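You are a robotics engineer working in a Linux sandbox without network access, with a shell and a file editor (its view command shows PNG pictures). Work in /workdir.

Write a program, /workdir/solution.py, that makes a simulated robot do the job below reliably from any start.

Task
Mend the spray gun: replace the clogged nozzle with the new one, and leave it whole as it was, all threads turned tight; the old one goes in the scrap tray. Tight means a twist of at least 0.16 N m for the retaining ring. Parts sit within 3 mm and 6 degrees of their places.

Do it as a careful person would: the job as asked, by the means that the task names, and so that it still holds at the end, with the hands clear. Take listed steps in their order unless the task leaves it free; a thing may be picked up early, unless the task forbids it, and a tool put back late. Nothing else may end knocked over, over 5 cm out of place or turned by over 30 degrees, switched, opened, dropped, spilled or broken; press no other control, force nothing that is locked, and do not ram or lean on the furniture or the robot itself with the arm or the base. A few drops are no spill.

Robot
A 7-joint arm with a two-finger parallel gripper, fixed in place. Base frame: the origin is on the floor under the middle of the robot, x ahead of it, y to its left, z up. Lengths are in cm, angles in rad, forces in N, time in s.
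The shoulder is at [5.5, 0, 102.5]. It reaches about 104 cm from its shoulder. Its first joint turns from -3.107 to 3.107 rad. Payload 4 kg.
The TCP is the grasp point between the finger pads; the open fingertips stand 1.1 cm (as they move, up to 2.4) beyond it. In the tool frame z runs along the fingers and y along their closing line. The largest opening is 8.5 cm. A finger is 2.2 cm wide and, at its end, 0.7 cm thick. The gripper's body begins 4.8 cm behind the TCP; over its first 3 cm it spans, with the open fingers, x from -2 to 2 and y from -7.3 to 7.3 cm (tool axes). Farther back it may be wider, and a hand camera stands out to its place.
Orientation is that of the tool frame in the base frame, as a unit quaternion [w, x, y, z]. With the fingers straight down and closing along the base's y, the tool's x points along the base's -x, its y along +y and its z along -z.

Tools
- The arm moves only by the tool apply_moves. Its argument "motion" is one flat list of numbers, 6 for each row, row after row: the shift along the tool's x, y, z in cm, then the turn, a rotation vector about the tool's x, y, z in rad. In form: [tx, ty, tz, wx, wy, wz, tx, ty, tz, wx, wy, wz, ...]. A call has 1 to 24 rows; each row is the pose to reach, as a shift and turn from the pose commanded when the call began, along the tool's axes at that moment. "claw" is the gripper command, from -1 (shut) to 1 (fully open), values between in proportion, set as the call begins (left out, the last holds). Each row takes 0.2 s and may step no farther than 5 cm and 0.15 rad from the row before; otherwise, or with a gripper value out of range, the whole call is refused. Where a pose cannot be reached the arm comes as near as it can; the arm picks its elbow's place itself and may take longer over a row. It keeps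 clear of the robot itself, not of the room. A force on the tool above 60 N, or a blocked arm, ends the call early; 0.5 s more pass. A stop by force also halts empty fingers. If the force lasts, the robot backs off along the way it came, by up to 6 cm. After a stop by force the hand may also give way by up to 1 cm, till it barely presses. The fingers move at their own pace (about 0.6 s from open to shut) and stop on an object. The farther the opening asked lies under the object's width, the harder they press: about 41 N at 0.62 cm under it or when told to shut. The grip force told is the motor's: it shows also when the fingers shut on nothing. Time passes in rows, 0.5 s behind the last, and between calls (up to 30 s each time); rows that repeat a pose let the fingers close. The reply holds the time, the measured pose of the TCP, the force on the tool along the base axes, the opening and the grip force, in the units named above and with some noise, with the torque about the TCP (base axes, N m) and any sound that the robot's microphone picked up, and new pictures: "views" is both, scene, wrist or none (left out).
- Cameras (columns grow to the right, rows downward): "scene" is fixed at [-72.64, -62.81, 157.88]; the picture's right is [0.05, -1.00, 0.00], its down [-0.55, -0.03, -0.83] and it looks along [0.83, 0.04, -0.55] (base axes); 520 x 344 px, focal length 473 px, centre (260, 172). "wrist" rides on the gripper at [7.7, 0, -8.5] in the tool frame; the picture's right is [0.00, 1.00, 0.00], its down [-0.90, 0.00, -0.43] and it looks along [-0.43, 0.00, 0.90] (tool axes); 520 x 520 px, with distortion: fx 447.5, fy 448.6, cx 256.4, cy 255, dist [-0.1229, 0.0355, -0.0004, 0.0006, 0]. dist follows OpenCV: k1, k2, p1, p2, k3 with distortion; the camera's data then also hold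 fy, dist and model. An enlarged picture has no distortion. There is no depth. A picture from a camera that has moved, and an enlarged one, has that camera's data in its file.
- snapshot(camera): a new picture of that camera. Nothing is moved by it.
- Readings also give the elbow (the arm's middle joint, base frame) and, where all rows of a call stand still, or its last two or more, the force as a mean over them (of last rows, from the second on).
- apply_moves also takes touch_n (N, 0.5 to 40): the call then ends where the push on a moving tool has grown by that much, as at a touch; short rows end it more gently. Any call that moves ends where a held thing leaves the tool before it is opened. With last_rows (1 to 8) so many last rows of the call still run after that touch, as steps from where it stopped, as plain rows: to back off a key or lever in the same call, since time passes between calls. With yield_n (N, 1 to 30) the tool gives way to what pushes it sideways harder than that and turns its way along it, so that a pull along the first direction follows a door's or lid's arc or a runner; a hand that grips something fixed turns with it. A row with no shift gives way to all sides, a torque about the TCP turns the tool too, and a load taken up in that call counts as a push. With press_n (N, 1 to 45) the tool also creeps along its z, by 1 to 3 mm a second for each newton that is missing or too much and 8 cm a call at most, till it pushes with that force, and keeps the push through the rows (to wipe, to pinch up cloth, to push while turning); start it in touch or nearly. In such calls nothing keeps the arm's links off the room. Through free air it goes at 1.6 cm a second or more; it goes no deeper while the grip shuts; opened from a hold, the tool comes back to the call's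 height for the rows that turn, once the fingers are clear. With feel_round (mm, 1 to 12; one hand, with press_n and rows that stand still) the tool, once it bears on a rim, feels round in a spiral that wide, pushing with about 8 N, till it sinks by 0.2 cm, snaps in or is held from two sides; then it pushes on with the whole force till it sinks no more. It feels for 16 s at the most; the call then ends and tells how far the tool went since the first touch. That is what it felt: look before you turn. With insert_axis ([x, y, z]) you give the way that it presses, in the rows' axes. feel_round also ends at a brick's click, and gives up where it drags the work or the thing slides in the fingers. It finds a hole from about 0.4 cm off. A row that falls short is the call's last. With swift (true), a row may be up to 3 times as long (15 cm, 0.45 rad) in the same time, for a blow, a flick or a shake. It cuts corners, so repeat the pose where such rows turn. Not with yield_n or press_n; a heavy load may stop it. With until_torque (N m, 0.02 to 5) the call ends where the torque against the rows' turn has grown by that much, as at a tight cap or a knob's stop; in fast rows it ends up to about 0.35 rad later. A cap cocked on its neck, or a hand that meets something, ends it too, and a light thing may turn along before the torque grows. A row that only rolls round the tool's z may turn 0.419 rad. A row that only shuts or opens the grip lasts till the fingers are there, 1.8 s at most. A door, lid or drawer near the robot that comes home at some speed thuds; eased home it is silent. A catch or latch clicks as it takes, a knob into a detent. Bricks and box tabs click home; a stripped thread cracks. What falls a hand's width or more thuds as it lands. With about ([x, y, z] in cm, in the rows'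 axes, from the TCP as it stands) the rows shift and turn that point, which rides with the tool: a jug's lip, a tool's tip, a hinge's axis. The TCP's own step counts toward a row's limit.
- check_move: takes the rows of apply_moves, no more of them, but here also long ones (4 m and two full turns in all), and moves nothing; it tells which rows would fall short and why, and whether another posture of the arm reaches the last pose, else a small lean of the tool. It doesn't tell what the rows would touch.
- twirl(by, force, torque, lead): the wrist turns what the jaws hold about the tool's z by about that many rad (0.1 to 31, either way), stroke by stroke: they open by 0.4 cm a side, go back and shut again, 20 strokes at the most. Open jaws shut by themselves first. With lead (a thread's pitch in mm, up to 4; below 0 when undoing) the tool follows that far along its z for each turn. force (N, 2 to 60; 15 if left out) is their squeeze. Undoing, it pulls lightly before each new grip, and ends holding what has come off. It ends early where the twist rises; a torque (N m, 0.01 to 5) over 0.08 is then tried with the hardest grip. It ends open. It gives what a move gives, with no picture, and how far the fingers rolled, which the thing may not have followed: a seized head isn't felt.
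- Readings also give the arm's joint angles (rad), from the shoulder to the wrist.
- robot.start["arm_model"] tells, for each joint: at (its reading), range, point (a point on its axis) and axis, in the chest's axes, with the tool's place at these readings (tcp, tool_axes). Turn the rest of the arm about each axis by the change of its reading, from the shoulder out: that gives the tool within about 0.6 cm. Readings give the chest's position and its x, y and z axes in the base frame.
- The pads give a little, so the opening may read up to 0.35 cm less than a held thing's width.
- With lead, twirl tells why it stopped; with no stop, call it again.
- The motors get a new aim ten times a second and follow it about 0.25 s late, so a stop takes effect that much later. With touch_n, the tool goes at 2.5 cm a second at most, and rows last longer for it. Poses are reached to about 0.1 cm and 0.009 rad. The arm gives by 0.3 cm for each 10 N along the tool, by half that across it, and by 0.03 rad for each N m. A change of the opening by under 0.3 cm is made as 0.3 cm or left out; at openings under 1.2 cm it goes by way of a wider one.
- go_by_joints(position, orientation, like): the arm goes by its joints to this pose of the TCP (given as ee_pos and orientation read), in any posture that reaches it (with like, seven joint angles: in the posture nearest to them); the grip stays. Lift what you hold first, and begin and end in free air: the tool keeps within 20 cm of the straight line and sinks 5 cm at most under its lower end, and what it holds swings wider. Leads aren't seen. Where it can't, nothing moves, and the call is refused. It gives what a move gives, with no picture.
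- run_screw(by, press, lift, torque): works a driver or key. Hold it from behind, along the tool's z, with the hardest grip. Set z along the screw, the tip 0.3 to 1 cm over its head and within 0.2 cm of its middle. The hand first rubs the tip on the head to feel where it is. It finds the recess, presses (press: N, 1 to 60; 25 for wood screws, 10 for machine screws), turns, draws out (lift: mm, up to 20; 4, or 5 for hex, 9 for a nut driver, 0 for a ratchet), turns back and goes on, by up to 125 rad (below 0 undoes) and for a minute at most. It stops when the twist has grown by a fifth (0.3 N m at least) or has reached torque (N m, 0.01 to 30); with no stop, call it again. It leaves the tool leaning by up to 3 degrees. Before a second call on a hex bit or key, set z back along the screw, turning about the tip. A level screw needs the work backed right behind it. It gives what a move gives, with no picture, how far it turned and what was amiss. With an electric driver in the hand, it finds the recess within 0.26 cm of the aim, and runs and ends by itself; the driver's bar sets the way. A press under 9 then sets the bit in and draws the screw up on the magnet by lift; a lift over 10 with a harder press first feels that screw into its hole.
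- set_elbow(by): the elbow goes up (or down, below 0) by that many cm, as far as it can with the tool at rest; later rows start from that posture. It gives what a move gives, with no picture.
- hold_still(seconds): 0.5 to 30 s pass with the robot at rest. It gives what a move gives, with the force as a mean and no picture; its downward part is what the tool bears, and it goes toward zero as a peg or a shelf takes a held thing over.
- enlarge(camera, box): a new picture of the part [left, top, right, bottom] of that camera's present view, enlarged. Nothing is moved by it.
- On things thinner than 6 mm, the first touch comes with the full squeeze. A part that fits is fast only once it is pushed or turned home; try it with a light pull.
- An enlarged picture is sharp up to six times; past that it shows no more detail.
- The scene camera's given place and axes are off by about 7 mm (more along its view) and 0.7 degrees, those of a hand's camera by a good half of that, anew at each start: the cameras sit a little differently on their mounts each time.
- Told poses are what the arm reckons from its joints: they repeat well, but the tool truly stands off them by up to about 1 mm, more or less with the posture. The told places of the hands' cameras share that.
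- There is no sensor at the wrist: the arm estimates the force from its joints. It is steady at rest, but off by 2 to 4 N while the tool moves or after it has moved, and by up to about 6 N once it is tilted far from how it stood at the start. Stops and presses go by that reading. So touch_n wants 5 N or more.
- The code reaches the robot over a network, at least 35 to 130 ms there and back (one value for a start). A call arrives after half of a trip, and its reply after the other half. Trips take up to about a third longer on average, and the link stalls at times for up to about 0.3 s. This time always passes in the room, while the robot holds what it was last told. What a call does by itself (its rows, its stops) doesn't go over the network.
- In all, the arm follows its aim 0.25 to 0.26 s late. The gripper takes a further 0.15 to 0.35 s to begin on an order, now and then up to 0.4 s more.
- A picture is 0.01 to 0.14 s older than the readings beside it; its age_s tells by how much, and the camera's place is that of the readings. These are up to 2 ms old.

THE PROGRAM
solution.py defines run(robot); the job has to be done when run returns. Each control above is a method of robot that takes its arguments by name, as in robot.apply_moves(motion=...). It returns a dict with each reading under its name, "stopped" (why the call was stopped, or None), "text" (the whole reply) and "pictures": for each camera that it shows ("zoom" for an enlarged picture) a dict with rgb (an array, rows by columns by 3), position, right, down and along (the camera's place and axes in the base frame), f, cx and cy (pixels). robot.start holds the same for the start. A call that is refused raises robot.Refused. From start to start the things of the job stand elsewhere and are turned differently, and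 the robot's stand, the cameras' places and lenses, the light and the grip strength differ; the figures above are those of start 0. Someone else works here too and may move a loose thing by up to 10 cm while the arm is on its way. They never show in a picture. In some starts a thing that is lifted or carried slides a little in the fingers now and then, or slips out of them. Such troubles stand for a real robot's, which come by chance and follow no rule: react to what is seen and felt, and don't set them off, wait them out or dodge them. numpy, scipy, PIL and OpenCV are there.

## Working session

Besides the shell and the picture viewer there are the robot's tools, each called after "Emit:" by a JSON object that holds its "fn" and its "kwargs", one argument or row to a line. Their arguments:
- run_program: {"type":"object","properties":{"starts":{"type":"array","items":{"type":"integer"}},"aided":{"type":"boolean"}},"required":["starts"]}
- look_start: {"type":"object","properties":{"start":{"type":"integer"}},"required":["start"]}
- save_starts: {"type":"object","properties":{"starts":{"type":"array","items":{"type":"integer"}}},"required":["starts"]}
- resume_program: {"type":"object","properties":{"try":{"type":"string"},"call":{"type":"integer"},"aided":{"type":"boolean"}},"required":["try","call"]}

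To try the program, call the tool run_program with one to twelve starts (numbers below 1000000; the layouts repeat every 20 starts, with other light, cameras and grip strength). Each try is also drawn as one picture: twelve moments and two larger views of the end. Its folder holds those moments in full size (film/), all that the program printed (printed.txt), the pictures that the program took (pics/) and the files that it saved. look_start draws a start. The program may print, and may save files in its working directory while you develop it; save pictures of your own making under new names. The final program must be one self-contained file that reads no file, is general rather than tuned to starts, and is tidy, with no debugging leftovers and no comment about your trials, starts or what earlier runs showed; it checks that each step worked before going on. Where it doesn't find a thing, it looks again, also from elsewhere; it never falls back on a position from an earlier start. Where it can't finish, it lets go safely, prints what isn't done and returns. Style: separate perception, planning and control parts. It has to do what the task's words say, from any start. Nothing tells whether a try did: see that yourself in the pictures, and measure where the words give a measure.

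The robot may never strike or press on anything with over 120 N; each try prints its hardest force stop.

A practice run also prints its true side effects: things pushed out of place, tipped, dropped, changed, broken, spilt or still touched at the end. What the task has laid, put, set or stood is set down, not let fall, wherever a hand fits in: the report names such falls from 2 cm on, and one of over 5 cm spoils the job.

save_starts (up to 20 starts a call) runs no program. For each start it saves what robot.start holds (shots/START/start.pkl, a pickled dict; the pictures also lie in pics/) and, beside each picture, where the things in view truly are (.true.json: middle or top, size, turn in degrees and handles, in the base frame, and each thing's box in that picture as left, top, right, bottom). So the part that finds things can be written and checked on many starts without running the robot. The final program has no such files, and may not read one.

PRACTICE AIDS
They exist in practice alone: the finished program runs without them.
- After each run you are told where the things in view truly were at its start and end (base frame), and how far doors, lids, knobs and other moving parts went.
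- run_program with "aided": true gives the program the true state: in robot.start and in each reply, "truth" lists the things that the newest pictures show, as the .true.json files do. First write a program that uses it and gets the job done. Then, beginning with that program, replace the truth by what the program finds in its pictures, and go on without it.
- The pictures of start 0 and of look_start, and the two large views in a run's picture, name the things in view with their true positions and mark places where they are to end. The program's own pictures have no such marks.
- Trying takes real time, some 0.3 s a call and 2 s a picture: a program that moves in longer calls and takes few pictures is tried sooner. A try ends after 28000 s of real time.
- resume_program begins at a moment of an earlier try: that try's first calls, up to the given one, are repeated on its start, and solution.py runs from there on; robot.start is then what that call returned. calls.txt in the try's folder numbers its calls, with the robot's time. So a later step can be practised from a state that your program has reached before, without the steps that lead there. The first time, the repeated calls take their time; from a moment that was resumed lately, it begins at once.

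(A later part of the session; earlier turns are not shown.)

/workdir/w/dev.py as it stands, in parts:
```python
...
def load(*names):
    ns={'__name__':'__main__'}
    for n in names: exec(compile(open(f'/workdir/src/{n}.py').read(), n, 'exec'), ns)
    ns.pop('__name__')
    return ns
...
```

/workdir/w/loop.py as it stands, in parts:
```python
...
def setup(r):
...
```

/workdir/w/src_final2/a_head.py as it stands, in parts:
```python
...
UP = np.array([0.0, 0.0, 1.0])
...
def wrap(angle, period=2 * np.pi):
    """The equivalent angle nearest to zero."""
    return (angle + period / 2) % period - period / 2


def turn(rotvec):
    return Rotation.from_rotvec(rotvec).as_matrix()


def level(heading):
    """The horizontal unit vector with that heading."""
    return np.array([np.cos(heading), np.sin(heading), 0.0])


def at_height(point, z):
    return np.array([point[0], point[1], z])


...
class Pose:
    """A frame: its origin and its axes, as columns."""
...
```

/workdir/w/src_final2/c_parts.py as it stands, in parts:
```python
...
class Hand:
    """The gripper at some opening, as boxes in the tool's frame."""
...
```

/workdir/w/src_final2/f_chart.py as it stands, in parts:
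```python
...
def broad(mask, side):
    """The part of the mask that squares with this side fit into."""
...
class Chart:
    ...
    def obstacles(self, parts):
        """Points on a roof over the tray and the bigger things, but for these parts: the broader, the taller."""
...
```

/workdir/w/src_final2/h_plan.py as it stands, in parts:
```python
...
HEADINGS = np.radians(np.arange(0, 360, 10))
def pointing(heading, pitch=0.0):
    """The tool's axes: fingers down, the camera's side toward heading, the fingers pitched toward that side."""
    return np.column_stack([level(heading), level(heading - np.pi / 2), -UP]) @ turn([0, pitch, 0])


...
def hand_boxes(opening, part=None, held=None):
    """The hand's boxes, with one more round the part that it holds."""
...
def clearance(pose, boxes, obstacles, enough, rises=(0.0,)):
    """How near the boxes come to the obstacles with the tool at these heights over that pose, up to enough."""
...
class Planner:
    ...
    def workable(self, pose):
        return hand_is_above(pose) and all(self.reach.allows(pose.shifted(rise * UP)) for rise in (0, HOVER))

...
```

```bash
cd /workdir && cat src/i_arm.py; cat build.sh; cat w/tail.py
```

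```text
# ======================================================================================
# Control
# ======================================================================================

class Arm:
    """Moves the tool and works the gripper. pose is the tool's pose as measured, aim as commanded."""
    WIDEST = 8.5

    def __init__(self, robot, reach):
        self.robot, self.reach = robot, reach
        self.reading = robot.start
        self.aim = self.pose
        self.closed = False    # whether the fingers were last told to grip

    @property
    def pose(self):
        w, x, y, z = self.reading["orientation"]
        return Pose(np.array(self.reading["ee_pos"], float), Rotation.from_quat([x, y, z, w]).as_matrix())

    @property
    def opening(self):
        return self.reading["grip_width"]

    @property
    def twist(self):
        """The torque against a clockwise turn about the vertical."""
        return self.reading["moment"][2]

    def grips(self, width):
        return self.reading["finger_force"] > 4 and abs(self.opening - width) < 0.6

    def _rows(self, rows, **options):
        self.reading = self.robot.apply_moves(motion=[float(value) for value in np.ravel(rows)], **options)
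        aim = self.aim @ Pose(np.array(rows[-1][:3]), turn(rows[-1][3:]))
        arrived = not self.reading["stopped"] and aim.near(self.pose, 1.0, 0.08)
        self.aim = aim if arrived else self.pose
        return arrived

    def move(self, goal, step=3.0, swing=0.13, **options):
        """Goes straight to the goal, by step and swing a row; tells whether it got there without a stop."""
        poses = self.reach.path(self.aim, goal, step, swing) + [goal]
        for first in range(0, len(poses), 20):
            to_tool = self.aim.inverse()
            steps = [to_tool @ pose for pose in poses[first:first + 20]]
            if not self._rows([[*row.p, *Rotation.from_matrix(row.R).as_rotvec()] for row in steps], **options):
                return False
        return True

    def settle(self, within):
        """In free air, nudges the tool till it stands within that distance of its aim, and about true to it."""
        goal = self.aim
        for _ in range(4):
            left = goal.inverse() @ self.pose
            slant = Rotation.from_matrix(left.R).as_rotvec()
            if np.linalg.norm(left.p * [1, 1, 0.5]) < within and np.linalg.norm(slant) < 0.012:
                return
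            share = 1.0 if np.linalg.norm(left.p) > 0.2 else 0.6
            self.aim = goal @ Pose(share * left.p, turn(slant * (np.linalg.norm(slant) > 0.008)))
            self.move(goal)

    def raise_elbow(self):
        """Brings the elbow back up if it has sunk to the side."""
        highest = self.reach.elbow(self.pose)
        if highest is not None and highest[2] - self.reading["elbow"][2] > 6.0:
            self.reading = self.robot.set_elbow(by=float(highest[2] - self.reading["elbow"][2]))
            self.aim = self.pose

    def feel_to(self, goal, step=0.5, force=7.0):
        """Goes slowly to the goal; tells whether it got there without touching anything."""
        return self.move(goal, step, 0.05, touch_n=force)

    def roll(self, angle, rise, swing=0.35, **options):
        """Turns anticlockwise about the downward fingers as it rises; tells whether it got through."""
        count = int(abs(angle) / swing) + 1
        shares = [*np.arange(1, count + 1) / count, 1.0]
        return self._rows([[0, 0, -rise * share, 0, 0, -angle * share] for share in shares], **options)

    def open_to(self, width):
        self._rows(np.zeros((1, 6)), claw=float(np.clip(2 * width / self.WIDEST - 1, -1, 1)))
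        self.closed = False

    def close_on(self, width, squeeze=0.7):
        """Closes to squeeze under that width; tells whether something as wide is held."""
        self.open_to(width - squeeze)
        self.closed = True
        return self.grips(width)
#!/bin/bash
cd /workdir; cat src/[a-z]_*.py > solution.py; [ "$1" = final ] || cat w/tail.py $2 >> solution.py; python3 -m py_compile solution.py && wc -l solution.py


# ---- development logging (not in the final program)
import pickle as _pk, traceback as _tb, sys as _sys
_LOG=[]; _TXT=open('trace.txt','w')
def _say(*a): print(*a,file=_TXT,flush=True)
class _Logged:
    def __init__(s, robot):
        s._r = robot; s.start = robot.start; s.Refused = robot.Refused; _LOG.append(('start', {}, robot.start)); s.n=0
    def __getattr__(s, name):
        f = getattr(s._r, name)
        def g(**kw):
            r = f(**kw); s.n+=1
            fr=_sys._getframe(1); st=[]
            while fr is not None:
                if isinstance(fr.f_locals.get('self'),(Job,Eyes)) and not fr.f_code.co_name.startswith(('<','_')): st.append(fr.f_code.co_name)
                fr=fr.f_back
            tag='/'.join(st[::-1])
            _LOG.append((name, dict(kw, tag=tag), r))
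            _say(s.n, f"t={r.get('time','')}", tag, name, len(kw.get('motion',[]))//6 or '', {k:(round(v,2) if isinstance(v,float) else v) for k,v in kw.items() if k!='motion'} or '', r.get('ee_pos'), r.get('ft_force'), r.get('moment',[0,0,0])[2], r.get('grip_width'), r.get('finger_force'), r['stopped'] or '',
                 [(k,r[k]) for k in r if k not in ('stopped', 'text', 'time', 'ee_pos', 'orientation', 'ft_force', 'mean force', 'moment', 'grip_width', 'finger_force', 'joint angles', 'elbow', 'chest position', 'chest axes','truth','pictures',"joints allow a turn about the tool's z of")] or '')
            for t in r.get('truth',[]) if r.get('pictures') else []:
                if t['name'] in ('retaining ring','air cap','clogged nozzle','new nozzle') and 'centre' in t: _say('        truth',t['name'],t['centre'],t['yaw'],t['tilt'])
            return r
        return g
def _fmt(p): return f"p={np.round(p.p,2).tolist()} axis={np.round(p.axis,3).tolist()} yaw={np.degrees(p.yaw):.1f}"
_bf=best_fit
def best_fit(view, shape, *a, **k):
    q,p=_bf(view,shape,*a,**k)
    _say('     FIT',[n for n,v in globals().items() if v is shape][:1],round(q,2),_fmt(p))
    _LOG.append(('fit',dict(tag='fit',camera=(view.camera.p,view.camera.R),shape=[n for n,v in globals().items() if v is shape][:1],q=q,pose=(p.p,p.R)),{}))
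    return q,p
_ih=Eyes.in_hand
def _in_hand(self,part,held):
    h=_ih(self,part,held)
    if h is not None:
        c=held.inverse()@h; _say('     HELD',part.name,_fmt(h),'change',np.round(h.p-held.p,2).tolist(),round(np.degrees(c.tilt),1),round(np.degrees(c.yaw),1))
    return h
Eyes.in_hand=_in_hand
_cal=Eyes.calibrate
def _calibrate(self,s):
    g=_cal(self,s); _say('     GUN',_fmt(g),'mount',np.round(self.mount.p,2)); return g
Eyes.calibrate=_calibrate
_lo=Job.lower
def _lower(self,*a,**k):
    h=_lo(self,*a,**k); _say('     LOWER',self.load.name,round(h,2)); return h
Job.lower=_lower
_run=run
def run(robot):
    try: _run(_Logged(robot))
    except Exception: print(_tb.format_exc()[-700:])
    finally: _pk.dump(_LOG,open('log.pkl','wb'))
_tr=Job.tighten_ring
def _tighten(self):
    ok=_tr(self); T=[l[2]['moment'][2] for l in _LOG[-2:]]; _say('     TIGHT',ok,round(T[0]-T[1],2),round(self.gun.p[2]-self.ring.pose.p[2],2)); return ok
Job.tighten_ring=_tighten
_gi=Eyes.ground_is
def _ground(self,*a):
    ok=_gi(self,*a); _say('     GROUND',ok); return ok
Eyes.ground_is=_ground
```

```bash
cd /workdir && python3 -c "
from PIL import Image
import glob
fs=['216_zoom','224_zoom','233_zoom','232_wrist']
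ims=[Image.open(f'runs/042_start3011/pics/{f}.png').convert('RGB').resize((520,520)) for f in fs]
W=Image.new('RGB',(1040,1040))
for i,im in enumerate(ims): W.paste(im,((i%2)*520,(i//2)*520))
W.save('w/v3011.png')
"; sed -n 100,203p runs/042_start3011/calls.txt | cut -c1-110; cat w/loop.py | head -50
```

```text
100 197.4 s enlarge
101 199.1 s apply_moves
102 199.2 s snapshot
103 201.6 s apply_moves
104 203.0 s apply_moves
105 205.3 s apply_moves
106 206.5 s apply_moves
107 208.1 s apply_moves
108 209.4 s apply_moves
109 210.6 s apply_moves
110 212.4 s apply_moves
111 212.5 s enlarge
112 213.6 s apply_moves
113 216.4 s apply_moves
114 217.6 s apply_moves
115 220.3 s apply_moves
116 222.6 s apply_moves
117 222.7 s enlarge
118 224.1 s apply_moves
119 224.2 s snapshot
120 226.6 s apply_moves
121 227.6 s apply_moves
122 228.6 s apply_moves
123 229.5 s apply_moves
124 230.5 s apply_moves
125 231.9 s apply_moves
126 234.6 s apply_moves
127 235.7 s apply_moves
128 237.3 s apply_moves
129 243.0 s apply_moves
130 245.8 s apply_moves
131 247.0 s apply_moves
132 247.1 s enlarge
133 248.2 s apply_moves
134 251.0 s apply_moves
135 252.7 s apply_moves
136 254.8 s apply_moves
137 255.6 s apply_moves
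138 258.4 s apply_moves
139 260.0 s apply_moves
140 264.6 s apply_moves
141 266.5 s apply_moves
142 266.6 s snapshot
143 266.8 s enlarge
144 270.2 s apply_moves
145 270.3 s snapshot
146 272.1 s apply_moves
147 272.2 s snapshot
148 278.3 s apply_moves
149 283.0 s apply_moves
150 285.0 s apply_moves
151 285.1 s enlarge
152 287.7 s apply_moves
153 290.2 s apply_moves
154 292.2 s apply_moves
155 295.0 s apply_moves
156 297.2 s set_elbow
157 298.4 s apply_moves
158 299.8 s apply_moves
159 300.7 s apply_moves
160 303.5 s apply_moves
161 304.9 s apply_moves
162 309.5 s apply_moves
163 310.7 s apply_moves
164 310.8 s snapshot
165 311.0 s enlarge
166 314.4 s apply_moves
167 314.4 s snapshot
168 316.2 s apply_moves
169 316.3 s snapshot
170 319.8 s apply_moves
171 322.6 s apply_moves
172 322.7 s snapshot
173 322.9 s enlarge
174 326.4 s apply_moves
175 326.6 s snapshot
176 328.4 s apply_moves
177 328.5 s snapshot
178 332.0 s apply_moves
179 334.8 s apply_moves
180 334.9 s snapshot
181 335.1 s enlarge
182 338.5 s apply_moves
183 338.6 s snapshot
184 340.4 s apply_moves
185 340.5 s snapshot
186 344.0 s apply_moves
187 346.8 s apply_moves
188 346.9 s snapshot
189 347.1 s enlarge
190 350.6 s apply_moves
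191 350.7 s snapshot
192 352.5 s apply_moves
193 352.6 s snapshot
194 356.1 s apply_moves
195 358.9 s apply_moves
196 359.0 s snapshot
197 359.2 s enlarge
198 362.6 s apply_moves
199 362.7 s snapshot
200 364.5 s apply_moves
201 364.6 s snapshot
202 368.1 s apply_moves
203 372.7 s apply_moves
import pickle,sys,numpy as np,glob,re,time
from multiprocessing import Pool
exec(''.join(open(f).read() for f in sorted(glob.glob('/workdir/src/[a-z]_*.py'))))
def setup(r):
    L=pickle.load(open(r+'/log.pkl','rb'))
    g=[l for l in open(r+'/trace.txt') if 'GUN' in l][0]
    gp=np.array(eval(re.search(r'p=(\[.*?\])',g).group(1))); gy=np.radians(float(re.search(r'yaw=([-\d.]+)',g).group(1)))
    for i,(n,kw,res) in enumerate(L):
        if n=='fit': k=i; cam=kw['camera']
    told=list([x for x in L[:k] if x[2].get('pictures')][-1][2]['pictures'].values())[0]
    mount=View(told).told.inverse()@Pose(*cam)
    snaps=[res for n,kw,res in L if n=='snapshot' and 'survey' in kw['tag']][:3]
    class R: start=L[0][2]
    job=Job(R); job.gun=upright(gp,gy)
    t=[t for s in snaps for t in s['truth'] if t['name']=='new nozzle'][-1]
    job.new.lies_at(upright(at_height(t['centre'],job.mat)))
    job.chart_bench([View(s['pictures']['wrist'],mount) for s in snaps])
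    for p in (job.ring,job.cap): p.lies_at(upright(parking_spots(job.chart,p,job.on_bench(),job.gun)[0]))
    return job
def one(r):
    job=setup(r); rng=np.random.default_rng(0); out=[]; slow=0; dist=[]
    for part in (job.new,job.new,job.new,job.cap,job.cap):
        keep=part.pose; part.found=False
        spots=parking_spots(job.chart,part,job.on_bench(),job.gun); sp=spots[rng.integers(0,min(200,len(spots)))]
        m=sp+UP*part.shape.depth(part.toppled)
        part.lies_at(upright(m-part.shape.middle,rng.uniform(0,6)).turned(part.toppled*level(rng.uniform(0,6.28)),m)); s=''
        for k in range(7):
            grip=job.planner.grip(part,job.obstacles(part),0,())
            if grip is None: s+='X'; break
            held=squared_up(part,grip.inverse()@part.pose); part.found=False; t=time.time()
            tg=job.planner.setting_down(part,held,parking_spots(job.chart,part,job.on_bench(),job.gun),job.obstacles(),job.reach.roll(grip)); slow=max(slow,time.time()-t)
            if tg is None: s+="R"; break
            dist.append(round(float(np.linalg.norm((tg.p-job.gun.p)[:2]))))
            if not tg.lying: s+='S'; break
            s+='l'; m=at_height(tg.apply(part.shape.middle)+rng.normal(0,0.25,3),job.mat+part.shape.depth(part.toppled))
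            part.lies_at(upright(m-part.shape.middle).turned(part.toppled*level(np.arctan2(tg.axis[1],tg.axis[0])+np.pi/2+rng.normal(0,0.05)),m))
        out.append(s); part.lies_at(keep)
    return r[-3:],out,round(slow),max(dist),len(spots)
if __name__=='__main__':
    with Pool(8) as p:
        for x in p.map(one,sorted(glob.glob('/workdir/runs/03[48]_*'))): print(*x)
```

View /workdir/w/v3011.png

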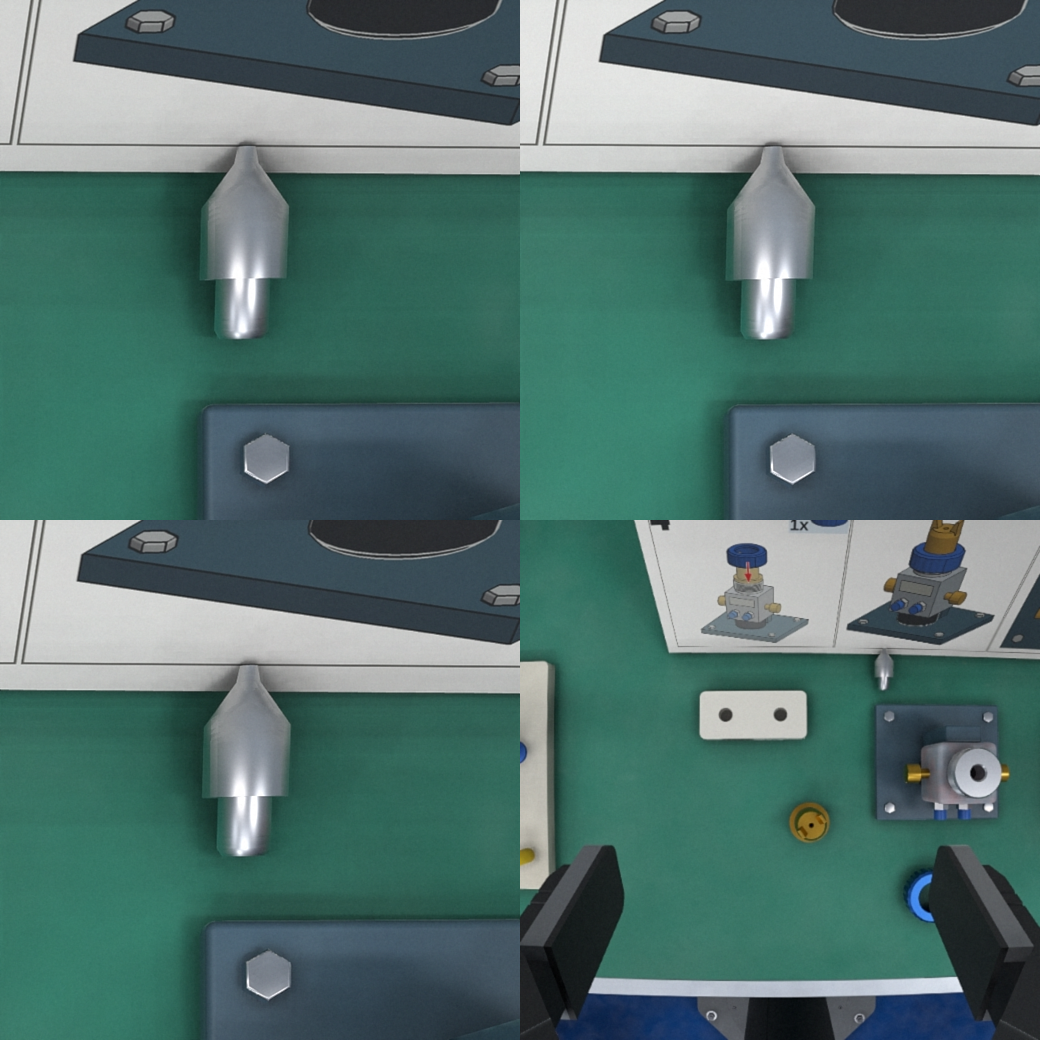

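```bash
cd /workdir && for d in runs/0[2-4]*; do if [ -f $d/printed.txt ] && grep -q -i "slipped" $d/printed.txt; then echo "$d slips=$(grep -c slipped $d/printed.txt) $(grep slipped $d/printed.txt | sed 's/Mishap: the //; s/ slipped.*//' | sort | uniq -c | tr -s ' ' | tr '\n' ';') => $(tail -1 $d/printed.txt | cut -c1-70)"; fi; done; ls -d runs/0[2-4]* | wc -l; cat w/x_drop.py; cat w/x_topple.py
```

```text
runs/020_start0 slips=1  1 new nozzle; => 3 failed the new nozzle could not be brought to its place
runs/021_start0 slips=7  1 inject air cap lift2.4 | air cap; 1 inject air cap lift4.4 | air cap; 1 inject clogged nozzle lift2.5 | clogged nozzle; 1 inject new nozzle lift1.7 | new nozzle; 1 inject retaining ring lift1.8 | retaining ring; 1 inject retaining ring lift2.4 | retaining ring; 1 new nozzle; => Done: the gun has its new nozzle and is tight; the clogged nozzle is i
runs/021_start1 slips=5  1 inject air cap lift2.7 | air cap; 1 inject clogged nozzle lift2.9 | clogged nozzle; 1 inject new nozzle lift3.4 | new nozzle; 1 inject retaining ring lift2.5 | retaining ring; 1 inject retaining ring lift4.4 | retaining ring; => Done: the gun has its new nozzle and is tight; the clogged nozzle is i
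runs/021_start2 slips=6  1 inject air cap lift3.2 | air cap; 1 inject air cap lift3.8 | air cap; 1 inject clogged nozzle lift1.5 | clogged nozzle; 1 inject new nozzle lift1.7 | new nozzle; 1 inject retaining ring lift1.4 | retaining ring; 1 inject retaining ring lift3.5 | retaining ring; => Done: the gun has its new nozzle and is tight; the clogged nozzle is i
runs/021_start3 slips=6  1 inject air cap lift3.1 | air cap; 1 inject air cap lift3.5 | air cap; 1 inject clogged nozzle lift2.3 | clogged nozzle; 1 inject new nozzle lift2.1 | new nozzle; 1 inject retaining ring lift2.4 | retaining ring; 1 inject retaining ring lift2.7 | retaining ring; => Done: the gun has its new nozzle and is tight; the clogged nozzle is i
runs/021_start4 slips=6  1 inject air cap lift3.1 | air cap; 1 inject air cap lift4.3 | air cap; 1 inject clogged nozzle lift2.3 | clogged nozzle; 1 inject new nozzle lift1.3 | new nozzle; 1 inject retaining ring lift1.6 | retaining ring; 1 inject retaining ring lift3.9 | retaining ring; => Done: the gun has its new nozzle and is tight; the clogged nozzle is i
runs/021_start5 slips=5  1 inject air cap lift3.3 | air cap; 1 inject clogged nozzle lift2.9 | clogged nozzle; 1 inject new nozzle lift2.4 | new nozzle; 1 inject retaining ring lift3.6 | retaining ring; 1 new nozzle; => Stopped: the new nozzle could not be brought to its place. Not done: f
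runs/022_start10 slips=2  1 inject air cap way0/21 | air cap; 1 inject retaining ring way3/5 | retaining ring; => Stopped: the air cap could not be brought to its place. Not done: take
runs/022_start5 slips=2  1 inject air cap way12/19 | air cap; 1 inject retaining ring way21/31 | retaining ring; => Stopped: the air cap could not be brought to its place. Not done: take
runs/022_start6 slips=1  1 inject retaining ring way6/31 | retaining ring; => Stopped: the retaining ring could not be brought to its place. Not don
runs/022_start7 slips=2  1 inject air cap way1/8 | air cap; 1 inject retaining ring way18/31 | retaining ring; => Stopped: the air cap could not be brought to its place. Not done: take
runs/022_start8 slips=3  1 inject air cap way3/5 | air cap; 1 inject clogged nozzle way2/6 | clogged nozzle; 1 inject retaining ring way1/6 | retaining ring; => Stopped: the clogged nozzle could not be brought to its place. Not don
runs/022_start9 slips=2  1 inject air cap way8/26 | air cap; 1 inject retaining ring way4/5 | retaining ring; => Stopped: the air cap could not be brought to its place. Not done: take
runs/023_start0 slips=2  2 air cap; => 1 failed the air cap is nowhere to be seen
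runs/023_start3 slips=1  1 air cap; => 1 failed the air cap is nowhere to be seen
runs/024_start10 slips=4  1 inject air cap way1/5 | air cap; 1 inject clogged nozzle way7/22 | clogged nozzle; 1 inject new nozzle way5/10 | new nozzle; 1 inject retaining ring way4/5 | retaining ring; => Stopped: the new nozzle could not be brought to its place. Not done: f
runs/024_start11 slips=4  2 air cap; 1 inject air cap way2/5 | air cap; 1 inject retaining ring way19/33 | retaining ring; => Stopped: the air cap could not be brought to its place. Not done: take
runs/024_start12 slips=1  1 inject retaining ring way8/33 | retaining ring; => Stopped: the retaining ring could not be brought to its place. Not don
runs/024_start13 slips=6  2 clogged nozzle; 1 inject air cap way3/5 | air cap; 1 inject clogged nozzle way0/6 | clogged nozzle; 1 inject new nozzle way3/6 | new nozzle; 1 inject retaining ring way13/33 | retaining ring; => Stopped: the new nozzle could not be brought to its place. Not done: f
runs/024_start5 slips=1  1 inject retaining ring way4/31 | retaining ring; => Stopped: the retaining ring could not be brought to its place. Not don
runs/024_start7 slips=4  1 inject air cap way1/5 | air cap; 1 inject clogged nozzle way5/8 | clogged nozzle; 1 inject new nozzle way1/8 | new nozzle; 1 inject retaining ring way18/31 | retaining ring; => Stopped: the new nozzle could not be brought to its place. Not done: f
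runs/026_start11 slips=7  1 air cap; 1 inject air cap way11/15 | air cap; 1 inject air cap way3/4 | air cap; 1 inject clogged nozzle lift3.7 | clogged nozzle; 1 inject new nozzle lift3.3 | new nozzle; 1 inject retaining ring lift1.2 | retaining ring; 1 inject retaining ring way4/5 | retaining ring; => Done: the gun has its new nozzle and is tight; the clogged nozzle is i
runs/026_start14 slips=1  1 inject retaining ring way3/7 | retaining ring; => Stopped: the retaining ring could not be brought to its place. Not don
runs/026_start15 slips=2  1 inject air cap lift3.6 | air cap; 1 inject retaining ring lift3.7 | retaining ring; => Stopped: the air cap could not be brought to its place. Not done: take
runs/026_start16 slips=3  1 inject air cap lift3.9 | air cap; 1 inject clogged nozzle way1/9 | clogged nozzle; 1 inject retaining ring lift3.1 | retaining ring; => Stopped: the clogged nozzle could not be brought to its place. Not don
runs/026_start17 slips=6  1 inject air cap way0/5 | air cap; 1 inject air cap way15/19 | air cap; 1 inject clogged nozzle way1/6 | clogged nozzle; 1 inject new nozzle lift1.7 | new nozzle; 1 inject retaining ring way1/4 | retaining ring; 1 inject retaining ring way1/5 | retaining ring; => Done: the gun has its new nozzle and is tight; the clogged nozzle is i
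runs/026_start18 slips=1  1 inject retaining ring way0/4 | retaining ring; => Stopped: the retaining ring could not be brought to its place. Not don
runs/027_start101 slips=1  1 air cap; => failed the clogged nozzle could not be brought to its place
runs/028_start120 slips=1  1 new nozzle; => Done: the gun has its new nozzle and is tight; the clogged nozzle is i
runs/028_start124 slips=1  1 air cap; => Done: the gun has its new nozzle and is tight; the clogged nozzle is i
runs/028_start126 slips=2  1 clogged nozzle; 1 retaining ring; => Done: the gun has its new nozzle and is tight; the clogged nozzle is i
runs/029_start134 slips=2  2 new nozzle; => Done: the gun has its new nozzle and is tight; the clogged nozzle is i
runs/029_start135 slips=1  1 air cap; => Done: the gun has its new nozzle and is tight; the clogged nozzle is i
runs/029_start138 slips=2  1 air cap; 1 clogged nozzle; => Done: the gun has its new nozzle and is tight; the clogged nozzle is i
runs/029_start139 slips=1  1 air cap; => Done: the gun has its new nozzle and is tight; the clogged nozzle is i
runs/029_start140 slips=3  3 air cap; => Done: the gun has its new nozzle and is tight; the clogged nozzle is i
runs/029_start143 slips=2  1 air cap; 1 retaining ring; => Done: the gun has its new nozzle and is tight; the clogged nozzle is i
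runs/030_start130 slips=3  2 air cap; 1 new nozzle; => Done: the gun has its new nozzle and is tight; the clogged nozzle is i
runs/030_start134 slips=1  1 retaining ring; => Done: the gun has its new nozzle and is tight; the clogged nozzle is i
runs/031_start130 slips=2  2 air cap; => Stopped: the retaining ring could not be brought to its place. Not don
runs/031_start134 slips=1  1 retaining ring; => Done: the gun has its new nozzle and is tight; the clogged nozzle is i
runs/031_start138 slips=1  1 clogged nozzle; => Stopped: the clogged nozzle could not be brought to its place. Not don
runs/032_start127 slips=1  1 retaining ring; => Done: the gun has its new nozzle and is tight; the clogged nozzle is i
runs/034_start152 slips=1  1 retaining ring; => Done: the gun has its new nozzle and is tight; the clogged nozzle is i
runs/036_start147 slips=1  1 clogged nozzle; => 3 in ok 76 [ 21.4 -52.3  74.8]
runs/037_start156 slips=1  1 clogged nozzle; => 1 wall ok 243 [ 12.3 -51.4  76.1]
runs/038_start154 slips=1  1 air cap; => Done: the gun has its new nozzle and is tight; the clogged nozzle is i
runs/038_start176 slips=1  1 new nozzle; => Done: the gun has its new nozzle and is tight; the clogged nozzle is i
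runs/039_start2001 slips=6  1 clogged nozzle; 5 new nozzle; => Stopped: the new nozzle could not be brought to its place. Not done: f
runs/039_start2009 slips=1  1 air cap; => Done: the gun has its new nozzle and is tight; the clogged nozzle is i
runs/042_start3011 slips=2  2 new nozzle; => Stopped: the new nozzle could not be brought to its place. Not done: f
runs/042_start3016 slips=3  3 air cap; => Done: the gun has its new nozzle and is tight; the clogged nozzle is i
133
# fault injection: each carry loses its load once, at the lift or on the way
_WHERE = "mix"
_S = {}
def _drop(job, label, then=None):
    arm, part = job.arm, job.load
    _say('#### DROPPED', part.name, label, np.round(arm.pose.p, 1)); print('inject', part.name, label, end=' | ')
    _S['armed'] = None
    if then is None:
        arm.open_to(part.width + 0.35)
    else:
        arm.move(then, claw=2 * (part.width + 0.35) / 8.5 - 1)
    arm.close_on(part.width)
_carry0 = Job.carry
def _carry(self, part, deliver, goals=()):
    rng = _S.setdefault('rng', np.random.default_rng(int(abs(self.gun.p[0]) * 1000)))
    _S['armed'] = _WHERE if _WHERE != 'mix' else rng.choice(['lift', 'way'])
    t = self.arm.reading['time']
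    out = _carry0(self, part, deliver, goals)
    print('ok', round(self.arm.reading['time'] - t))
    return out
Job.carry = _carry
_init0 = Job.__init__
def _init(self, robot):
    _init0(self, robot); _S['job'] = self
Job.__init__ = _init
_feel0 = Arm.feel_to
def _feel(self, goal, step=0.5, force=7.0):
    job = _S['job']
    if _S.get('armed') == 'lift' and force == 20 and job.load:
        h = _S['rng'].uniform(1.0, 4.5)
        _feel0(self, self.aim.shifted(h * UP), step, force)
        _drop(job, f'lift{h:.1f}')
        return False
    return _feel0(self, goal, step, force)
Arm.feel_to = _feel
_move0 = Arm.move
def _move(self, goal, step=3.0, swing=0.13, **o):
    job = _S['job']
    if _S.get('armed') == 'way' and job.load and not o and np.linalg.norm((goal.p - self.aim.p)[:2]) > 3:
        poses = self.reach.path(self.aim, goal, step, swing)
        k = int(_S['rng'].integers(0, len(poses)))
        _S['armed'] = None
        if k: _move0(self, poses[k - 1], step, swing)
        _drop(job, f'way{k}/{len(poses)}', poses[min(k + 2, len(poses) - 1)])
        return False
    return _move0(self, goal, step, swing, **o)
Arm.move = _move
def _scenario(robot):
    job=Job(robot); job.find_gun(); job.survey(job.new)
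    rng=np.random.default_rng(int(abs(job.gun.p[0])*100)+1)
    job.carry(job.new,lambda:None)
    for k in range(4):
        arm=job.arm
        h=job.reach.bearing(arm.pose.p)+rng.uniform(-2,2)
        pose=Pose(arm.aim.p,pointing(h,rng.choice([-0.3,0.3])))
        try:
            if job.reach.allows(pose): job.travel(pose)
            arm.move(arm.aim.shifted(-1.2*UP)); arm.open_to(3.0); arm.open_to(0.9)
        except Trouble as e: print('real',e)
        _say('#### DROPPED',k); t=arm.reading['time']
        try:
            job.back_off(); job.survey()
            job.carry(job.new,lambda:job.measure_only())
            print(k,'ok',round(arm.reading['time']-t),np.round(job.held.axis,2))
        except Trouble as e:
            print(k,'failed',e); break
    job.let_go()
def _m(self): self.held=self.eyes.in_hand(self.load,self.held) or self.held
Job.measure_only=_m
_run=_scenario
```

```bash
cd /workdir && cat src/g_eyes.py; nproc; python3 - <<'E'
import pickle,glob
f=sorted(glob.glob('shots/*/start.pkl'))[0]
s=pickle.load(open(f,'rb')); print(s['arm_model']['range'])
E
```

```text
# ---- looking with the robot's cameras ------------------------------------------------

class Eyes:
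    """Takes pictures from where the arm stands and measures the parts in them."""

    def __init__(self, robot, arm):
        self.robot, self.arm = robot, arm
        self.mount = IDENTITY    # the correction to the wrist camera's told pose
        self.mat = None          # the mat's height
        self._lens = View(robot.start["pictures"]["wrist"])
        self._fixing = arm.pose.inverse() @ self._lens.told

    def look(self, camera="wrist"):
        picture = self.robot.snapshot(camera=camera)["pictures"][camera]
        return View(picture, self.mount if camera == "wrist" else IDENTITY)

    def zoom(self, point, radius, scene=None):
        """An enlarged picture of the ball round that point: by the wrist camera, or within the scene view."""
        self._lens.camera = self.arm.pose @ self._fixing @ self.mount
        view = scene or self._lens
        half = np.clip(radius * view.scale(point), 20, view.size.min() / 2 - 1)
        middle = np.clip(view.pixels(point), half, view.size - half)
        box = [int(edge) for edge in (*(middle - half), *(middle + half))]
        picture = self.robot.enlarge(camera="scene" if scene else "wrist", box=box)["pictures"]["zoom"]
        return View(picture, IDENTITY if scene else self.mount)

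    def behind_fingers(self):
        to_tool, fingers = self.arm.pose.inverse(), Hand(self.arm.opening).fingers
        return lambda points: box_distance(to_tool.apply(points), fingers) == 0

    def gun_in_sight(self, camera):
        """The gun's rough pose, or None if this camera doesn't show it."""
        view = self.look(camera)
        for guess in gun_guesses(view)[:3]:
            close = self.zoom(guess, 5.5, view if camera == "scene" else None)
            eye = close.camera.p
            poses = [upright(eye + (guess - eye) * stretch - 2 * UP, yaw)
                     for stretch in np.geomspace(0.78, 1.28, 11) for yaw in np.arange(4) * np.pi / 4]
            quality, pose = best_fit(close, HEAD, poses, 1.5, [5, 5, 5, 0.001, 0.001, 0.5])
            if quality > SURE:
                return pose
        return None

    def sight_head(self, gun):
        """A close view of the gun's head and the pose that this view alone gives it, or None."""
        view = self.zoom(gun.apply(HEAD.middle), 4.2)
        spread, hidden = [1, 1, 1, 0.001, 0.001, 0.2], self.behind_fingers()
        poses = [gun.shifted(rise * UP) for rise in (-1.0, -0.5, 0.0, 0.5, 1.0)]
        _, pose = best_fit(view, HEAD, poses, 1.8, spread, hidden=hidden)
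        poses = [upright(pose.p, gun.yaw + yaw) for yaw in np.arange(-8, 8) * np.pi / 16]
        quality, pose = best_fit(view, HEAD, poses, 0.3, spread, hidden=hidden)
        return (view, pose) if quality > SURE else None

    def calibrate(self, sightings):
        """Finds how the camera sits, so that all sightings of the head agree; returns the gun's pose."""
        marks = [(view.told, view.camera.inverse().apply(pose.apply(HEAD.middle))) for view, pose in sightings]

        def places(x):
            return np.array([(told @ Pose(x[:3], turn(x[3:]))).apply(mark) for told, mark in marks])

        def misses(x):
            return np.r_[x / [0.3, 0.3, 0.3, 0.005, 0.005, 0.005], (places(x) - places(x).mean(axis=0)).ravel() / 0.04]

        x = least_squares(misses, np.zeros(6)).x
        self.mount = Pose(x[:3], turn(x[3:]))
        views = [view for view, _ in sightings]
        for view in views:
            view.camera = view.told @ self.mount
        gun = upright(places(x).mean(axis=0) - HEAD.middle, sightings[-1][1].yaw)
        gun = refine(views, HEAD, gun, [0.1, 0.1, 0.1, 0.001, 0.001, 0.1])[1]
        self.mat = gun.p[2] - NECK_HEIGHT
        return upright(gun.p, gun.yaw)

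    def locate(self, part, expected, reach):
        """The part's pose, if it is within reach of the expected one or has fallen near there; else None."""
        shape, hidden = part.shape, self.behind_fingers()
        middle = expected.apply(shape.middle)
        view = self.zoom(middle, shape.radius + reach + 0.8 + 1.5 * part.upset)
        yaws = expected.yaw + (np.arange(-4, 4) * np.pi / 8 if shape.horn else np.zeros(1))
        spin = 0.3 if shape.horn else 0.001

        def fit(poses, sway, slip, keep):
            return best_fit(view, shape, poses, reach + part.upset, [0.3, 0.3, slip, sway, sway, max(spin, 10 * sway)],
                            hidden=hidden, keep=keep)

        def sighted(z, lean, count):
            return tipped(shape, view.on_plane(view.pixels(middle), z), lean, count, yaws[::2])

        fits = []
        if expected.tilt < 0.01:    # standing
            quality, pose = fit([upright(expected.p, yaw) for yaw in yaws], 0.005, 0.03, 2)
            fits.append((quality, upright(pose.p, pose.yaw)))
        if part.upset and part.toppled:    # lying on the mat, or on something higher
            low = self.mat + shape.depth(part.toppled)
            quality, pose = fit(sighted(low, part.toppled, 36), 0.02, 0.03, 4)
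            fits.append((quality + 0.35 * stands_out(view, shape, pose) - 0.1, pose))
            quality, pose = fit(sighted(max(middle[2], low + 0.6), part.toppled, 36), 0.1, 0.4, 4)
            fits.append((quality - 0.12, pose))
        if part.upset and middle[2] > self.mat + NECK_HEIGHT / 2:    # perched askew on the gun
            leans = ((0.0, 1), (0.22, 6), (0.48, 12), (0.78, 16))
            poses = [pose for rise in (-0.3, 0.5, 1.4) for lean in leans for pose in sighted(middle[2] + rise, *lean)]
            quality, pose = fit(poses, 0.15, 0.5, 8)
            fits.append((quality - 0.05, pose))
        quality, pose = max(fits, key=lambda found: found[0], default=(0.0, None))
        return pose if quality > part.sure else None

    def in_hand(self, part, held):
        """The held part's pose in the tool's frame, or None; held is where it was before."""
        shape, tool = part.shape, self.arm.pose
        expected = tool @ held
        middle = expected.apply(shape.middle)
        view, hidden = self.zoom(middle, shape.radius + 1.8), self.behind_fingers()
        sway = 0.001 if endwise(held) else 0.1
        spread = [0.3, 0.03, 0.3, 0.01, sway, 0.1 if shape.horn else 0.001]
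        poses = [expected.turned(tool.R[:, 1] * pitch * sway, middle).shifted(tool.axis * sunk)
                 for pitch in (0, -1.5, 1.5, -3, 3) for sunk in (0, -0.4, 0.4, 0.8)]
        quality, pose = best_fit(view, shape, poses, 1.0, spread, tool.R, hidden, keep=3)
        return tool.inverse() @ pose if quality > part.sure else None

    def through_ring(self, ring, cap):
        """The level shift that centres the ring's lip on the cap, given about where both are; zero if in doubt."""
        view, fingers = self.zoom(ring.apply(RING.middle), 3.2), self.behind_fingers()

        def fit(shape, pose, other, place):
            return refine([view], shape, pose, [0.1, 0.1, 0.0005, 0.0005, 0.0005, 0.02],
                          hidden=lambda points: fingers(points) | other.holds(place.inverse().apply(points)))

        qualities, (ring, cap) = zip(fit(RING, ring, CAP, cap), fit(CAP, cap, RING, ring))
        return at_height(cap.p - ring.apply(RING_LIP * UP), 0.0) * (min(qualities) > SURE)

    def ground_is(self, kind, spot, radius, boxes):
        """Whether the ground round the spot is of that kind, as far as it shows past these boxes of the hand."""
        view, points = self.look(), post(spot, radius, 0.0)
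        sight = points + np.linspace(0, 0.8, 30)[:, None, None] * (view.camera.p - points)
        pixels = view.pixels(points[(box_distance(self.arm.pose.inverse().apply(sight), boxes) > 0.2).all(axis=0)])
        seen = sample(kind(view).astype(np.float32), pixels[view.shows(pixels)]) if len(pixels) else []
        return len(seen) < 10 or np.mean(seen) > 0.8


def tipped(shape, middle, lean, count, yaws=(0.0,)):
    """The shape's poses with its middle there, tipped by lean in that many directions."""
    return [upright(middle - shape.middle, yaw).turned(lean * level(2 * np.pi * k / count), middle)
            for k in range(count) for yaw in yaws]


def stands_out(view, shape, pose):
    """From 0 to 1: how clearly the view shows something along the shape's axis, with the mat on both sides."""
    spine = pose.apply(np.linspace(0.1, 0.9, 12)[:, None] * shape.height * UP)
    side = (shape.radius + 0.3) * unit(np.cross(pose.axis, view.camera.p - pose.p))
    mat = bare_mat(view).astype(np.float32)
    return (1 - sample(mat, view.pixels(spine)).mean()) * sample(mat, view.pixels([spine + side, spine - side])).mean()


def part_guesses(view, part, z):
    """Where the part may be on or near a mat at height z, going by its colour; the likeliest first."""
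    if part.tint is None:
        coloured = cv2.dilate((tinted(view.rgb, BRASS) | tinted(view.rgb, BLUE)).astype(np.float32), disc(5))
        return [view.on_plane(pixel, z + 2.0) for pixel in specks(view, z) if not sample(coloured, pixel)]
    scale = view.focal[0] / (view.camera.p[2] - z)
    ground = bare_mat(view) | tray_red(view)
    rows, columns = np.indices(ground.shape)
    guesses = []
    mask = nozzle_red(view) if part.tint == RED else tinted(view.rgb, part.tint)
    mask = cv2.morphologyEx(mask.astype(np.uint8), cv2.MORPH_CLOSE, disc(0.3 * scale))
    for patch in patches(mask, 0.15 * (part.width * scale) ** 2):
        if np.ptp(patch, axis=0).max() < 8 * scale:
            middle = patch.mean(axis=0)
            about = ground[np.hypot(columns - middle[0], rows - middle[1]) < 7 * scale].mean()
            guesses.append((about, view.on_plane(middle, z + 1.5)))
    return [point for about, point in sorted(guesses, key=lambda guess: -guess[0]) if about > 0.1]
2
[[-3.05433, 3.05433], [-2.19911, 2.19911], [-3.05433, 3.05433], [0.03491, 2.53073], [-3.05433, 3.05433], [-2.04204, 2.04204], [-3.05433, 3.05433]]
```

```bash
cd /workdir && python3 - <<'E'
import json,glob,numpy as np
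for d in sorted(glob.glob('shots/*'),key=lambda s:int(s.split('/')[1]))[:20]:
    T={}
    for f in glob.glob(d+'/pics/*.true.json')+glob.glob(d+'/*.true.json'):
        j=json.load(open(f)); j=j if isinstance(j,list) else j.get('things',j)
        for t in j: T[t['name']]=t
    l=T.get('leaflet'); g=T.get('air cap')
    if d.endswith('/0'): print(l, list(T))
    if l and g:
        c=np.array(l.get('centre',l.get('top'))); p=np.array(g['centre']); y=np.radians(l['yaw']); R=np.array([[np.cos(y),np.sin(y)],[-np.sin(y),np.cos(y)]])
        print(d,l['size'],l['yaw'],np.round(R@(p-c)[:2],1),p, round(np.degrees(np.arctan2(p[1],p[0]-5.5))))
E
ls -d runs/03[48]_* | wc -l
```

```text
None ['new nozzle', 'air cap', 'retaining ring', 'scrap tray']
shots/3 [42.0, 19.3, 26.5] -129.0 [-11.2 -20.5] [ 30.4 -40.3  84.4] -58
shots/4 [42.0, 19.3, 26.5] -135.0 [ 62.  -23.4] [ 19.8 -50.9  84.4] -74
shots/5 [42.0, 19.3, 26.5] -136.0 [  6.8 -18.9] [ 33.9 -50.9  84.4] -61
shots/6 [42.0, 19.3, 26.5] -139.0 [  4.9 -18. ] [ 33.9 -50.9  84.4] -61
shots/9 [42.0, 19.3, 26.5] -135.0 [ -2.9 -23.5] [ 26.9 -50.9  84.4] -67
shots/12 [42.0, 19.3, 26.5] -130.0 [ -4.6 -19.9] [ 26.9 -50.9  84.4] -67
shots/13 [42.0, 19.3, 26.5] -130.0 [  9.5 -22.2] [ 26.9 -58.   84.4] -70
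shots/15 [42.0, 19.3, 26.5] -131.0 [ -2.4 -21. ] [ 26.9 -36.8  84.4] -60
shots/16 [42.0, 19.3, 26.5] -134.0 [  2.1 -23.2] [ 23.3 -40.3  84.4] -66
shots/18 [42.0, 19.3, 26.5] -141.0 [  3.4 -18.7] [ 16.3 -54.4  84.4] -79
shots/19 [42.0, 19.3, 26.5] -139.0 [ 12.9 -20.7] [ 23.3 -54.5  84.4] -72
20
```

```bash
cd /workdir/w && cat > gap.py <<'E'
from loop import *
def one(r):
    job=setup(r); out=[]
    job.new.found=False
    ob=job.obstacles(job.new)
    front=level(job.gun.yaw+np.pi/2); front*=np.sign(front@(job.reach.shoulder-job.gun.p)); side=np.cross(UP,front)
    foot=at_height(job.gun.p,job.mat)
    boxes=hand_boxes(0.0); tip=Hand(0).tip
    for s in (-9,-6,-3,0,3,6,9):
        line=[foot+s*side-d*front for d in np.arange(7,20,0.25)]
        ch=job.chart
        idx=lambda p:tuple(np.round((p-ch.cells[0,0])[1::-1]/ch.CELL).astype(int))
        things=broad(~ch.mat&ch.bench,2.2/ch.CELL) if s==-9 else things
        hit=[p for p in line if things[idx(p)]]
        if not hit: out.append('-'); continue
        spot=hit[0]+1.7*front
        near=ob[np.linalg.norm((ob-spot)[:,:2],axis=1)<30]
        best=(0,None); n=0
        for h in HEADINGS[::2]:
            for pitch in np.arange(-0.6,1.01,0.2):
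                for lean in (0,-0.2,0.2,-0.4,0.4,-0.6,0.6):
                    R=pointing(h,pitch)@turn([lean,0,0])
                    low=1.1*abs(R[2,0])+0.75*abs(R[2,1])
                    pose=Pose(spot+(0.2+low)*UP-R@[0,0,tip],R)
                    if not job.planner.workable(pose): continue
                    c=clearance(pose,boxes[6:],near,2.0)
                    n+=c>0.3
                    if c>best[0]: best=(c,(int(np.degrees(wrap(h-np.arctan2(-front[1],-front[0])))),round(pitch,1),lean))
        out.append(f"{s}:{np.linalg.norm((hit[0]-foot)@front):.0f} {best[0]:.1f} n{n} {best[1]}")
    return r[-3:],out
if __name__=='__main__':
    with Pool(2) as p:
        for x in p.imap(one,sorted(glob.glob('/workdir/runs/03[48]_*'))[:8]): print(x[0],*x[1],sep=' | ',flush=True)
E
time OMP_NUM_THREADS=1 python3 gap.py 2>&1 | sed 's/np.float64//g'
```

```text
144 | -9:14 1.0 n7 (-75, (0.0), 0.4) | -6:14 1.1 n3 (-95, (0.0), 0.4) | -3:14 0.3 n0 (-115, (0.2), 0.4) | 0:14 0.3 n1 (124, (0.4), -0.6) | 3:14 0.7 n12 (24, (0.6), 0.2) | 6:14 1.5 n25 (-15, (0.4), 0.4) | 9:14 2.0 n53 (-175, (-0.4), -0.2)
145 | -9:10 0.7 n5 (84, (0.0), -0.4) | -6:10 0.6 n1 (64, (0.0), -0.4) | -3:10 0.3 n0 (-115, (0.2), 0.4) | 0:10 0.2 n0 (-155, (0.0), 0.6) | 3:9 0.3 n0 (124, (0.2), -0.6) | 6:10 1.0 n11 (84, (0.6), -0.4) | 9:9 1.0 n26 (-155, (-0.4), -0.2)
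146 | -9:9 0.7 n3 (85, (0.0), -0.4) | -6:9 0.5 n4 (85, (-0.2), -0.4) | -3:9 0.3 n1 (-134, (0.0), 0.4) | 0:9 0.0 n0 None | 3:8 0.5 n1 (125, (0.2), -0.6) | 6:8 0.7 n6 (85, (0.6), -0.4) | 9:8 0.8 n12 (65, (0.4), -0.4)
147 | -9:13 0.8 n4 (5, (0.4), 0) | -6:13 0.6 n3 (65, (0.0), -0.4) | -3:13 0.2 n0 (-114, (0.2), 0.4) | 0:13 0.4 n1 (-54, (-0.4), 0.6) | 3:13 0.6 n11 (-34, (0.2), 0.4) | 6:13 1.6 n37 (5, (0.4), 0.4) | 9:13 2.0 n74 (45, (0.6), 0.4)
148 | -9:11 1.6 n27 (124, (-0.2), 0.4) | -6:10 0.6 n3 (-15, (0.4), -0.2) | -3:10 0.3 n1 (44, (0.0), -0.4) | 0:10 0.0 n0 None | 3:10 0.5 n1 (124, (0.2), -0.6) | 6:10 0.8 n8 (84, (0.6), -0.4) | 9:10 0.8 n17 (-15, (0.4), 0.2)
149 | -9:14 0.9 n11 (85, (0.0), -0.4) | -6:14 0.8 n4 (85, (0.0), -0.4) | -3:14 0.5 n1 (-154, (0.0), 0.6) | 0:14 0.2 n0 (-134, (-0.4), 0) | 3:14 0.7 n9 (-74, (-0.4), 0.6) | 6:14 1.3 n24 (-14, (0.4), 0.4) | 9:14 2.0 n47 (-174, (-0.4), -0.2)
150 | -9:10 0.6 n11 (85, (0.0), -0.4) | -6:9 0.5 n1 (65, (0.0), -0.4) | -3:10 0.2 n0 (-114, (0.2), 0.4) | 0:10 0.0 n0 (-154, (0.0), 0.6) | 3:10 0.4 n1 (-174, (-0.2), -0.2) | 6:10 0.6 n9 (25, (0.6), 0.2) | 9:10 1.2 n14 (-174, (-0.2), 0)
151 | -9:11 0.2 n0 (124, (-0.2), -0.2) | -6:11 0.0 n0 None | -3:11 0.1 n0 (-155, (0.0), 0.4) | 0:10 0.1 n0 (-175, (-0.4), -0.6) | 3:11 0.3 n0 (124, (0.2), -0.6) | 6:10 1.2 n9 (-175, (-0.4), -0.4) | 9:11 1.4 n13 (-175, (-0.4), -0.2)
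real	0m18.565s
user	0m32.112s
sys	0m1.762s
```

```bash
cd /workdir && md5sum solution.py runs/042_*/solution.py | awk '{print $1}' | sort | uniq -c; grep -n -i -E "truth|pickle|open\(|debug|trial" solution.py; awk 'length>120' solution.py | wc -l; for d in runs/042_*; do echo "$d: $(sort $d/printed.txt | uniq -c | tr -s ' ' | cut -c1-75 | tr '\n' '|')"; done
```

```text
     11 b3974dd99dcfb069f07d4de8dc1c86b6
0
runs/042_start3010:  1 Done: the gun has its new nozzle and is tight; the clogged nozzle is in |
runs/042_start3011:  5 Mishap: the new nozzle is out of reach.| 2 Mishap: the new nozzle slipped out of the fingers.| 1 Stopped: the new nozzle could not be brought to its place. Not done: fit|
runs/042_start3012:  1 Done: the gun has its new nozzle and is tight; the clogged nozzle is in |
runs/042_start3013:  1 Done: the gun has its new nozzle and is tight; the clogged nozzle is in |
runs/042_start3014:  1 Done: the gun has its new nozzle and is tight; the clogged nozzle is in |
runs/042_start3015:  1 Done: the gun has its new nozzle and is tight; the clogged nozzle is in |
runs/042_start3016:  1 Done: the gun has its new nozzle and is tight; the clogged nozzle is in | 3 Mishap: the air cap slipped out of the fingers.|
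runs/042_start3017:  1 Done: the gun has its new nozzle and is tight; the clogged nozzle is in |
runs/042_start3018:  1 Done: the gun has its new nozzle and is tight; the clogged nozzle is in |
runs/042_start3019:  1 Done: the gun has its new nozzle and is tight; the clogged nozzle is in |
```

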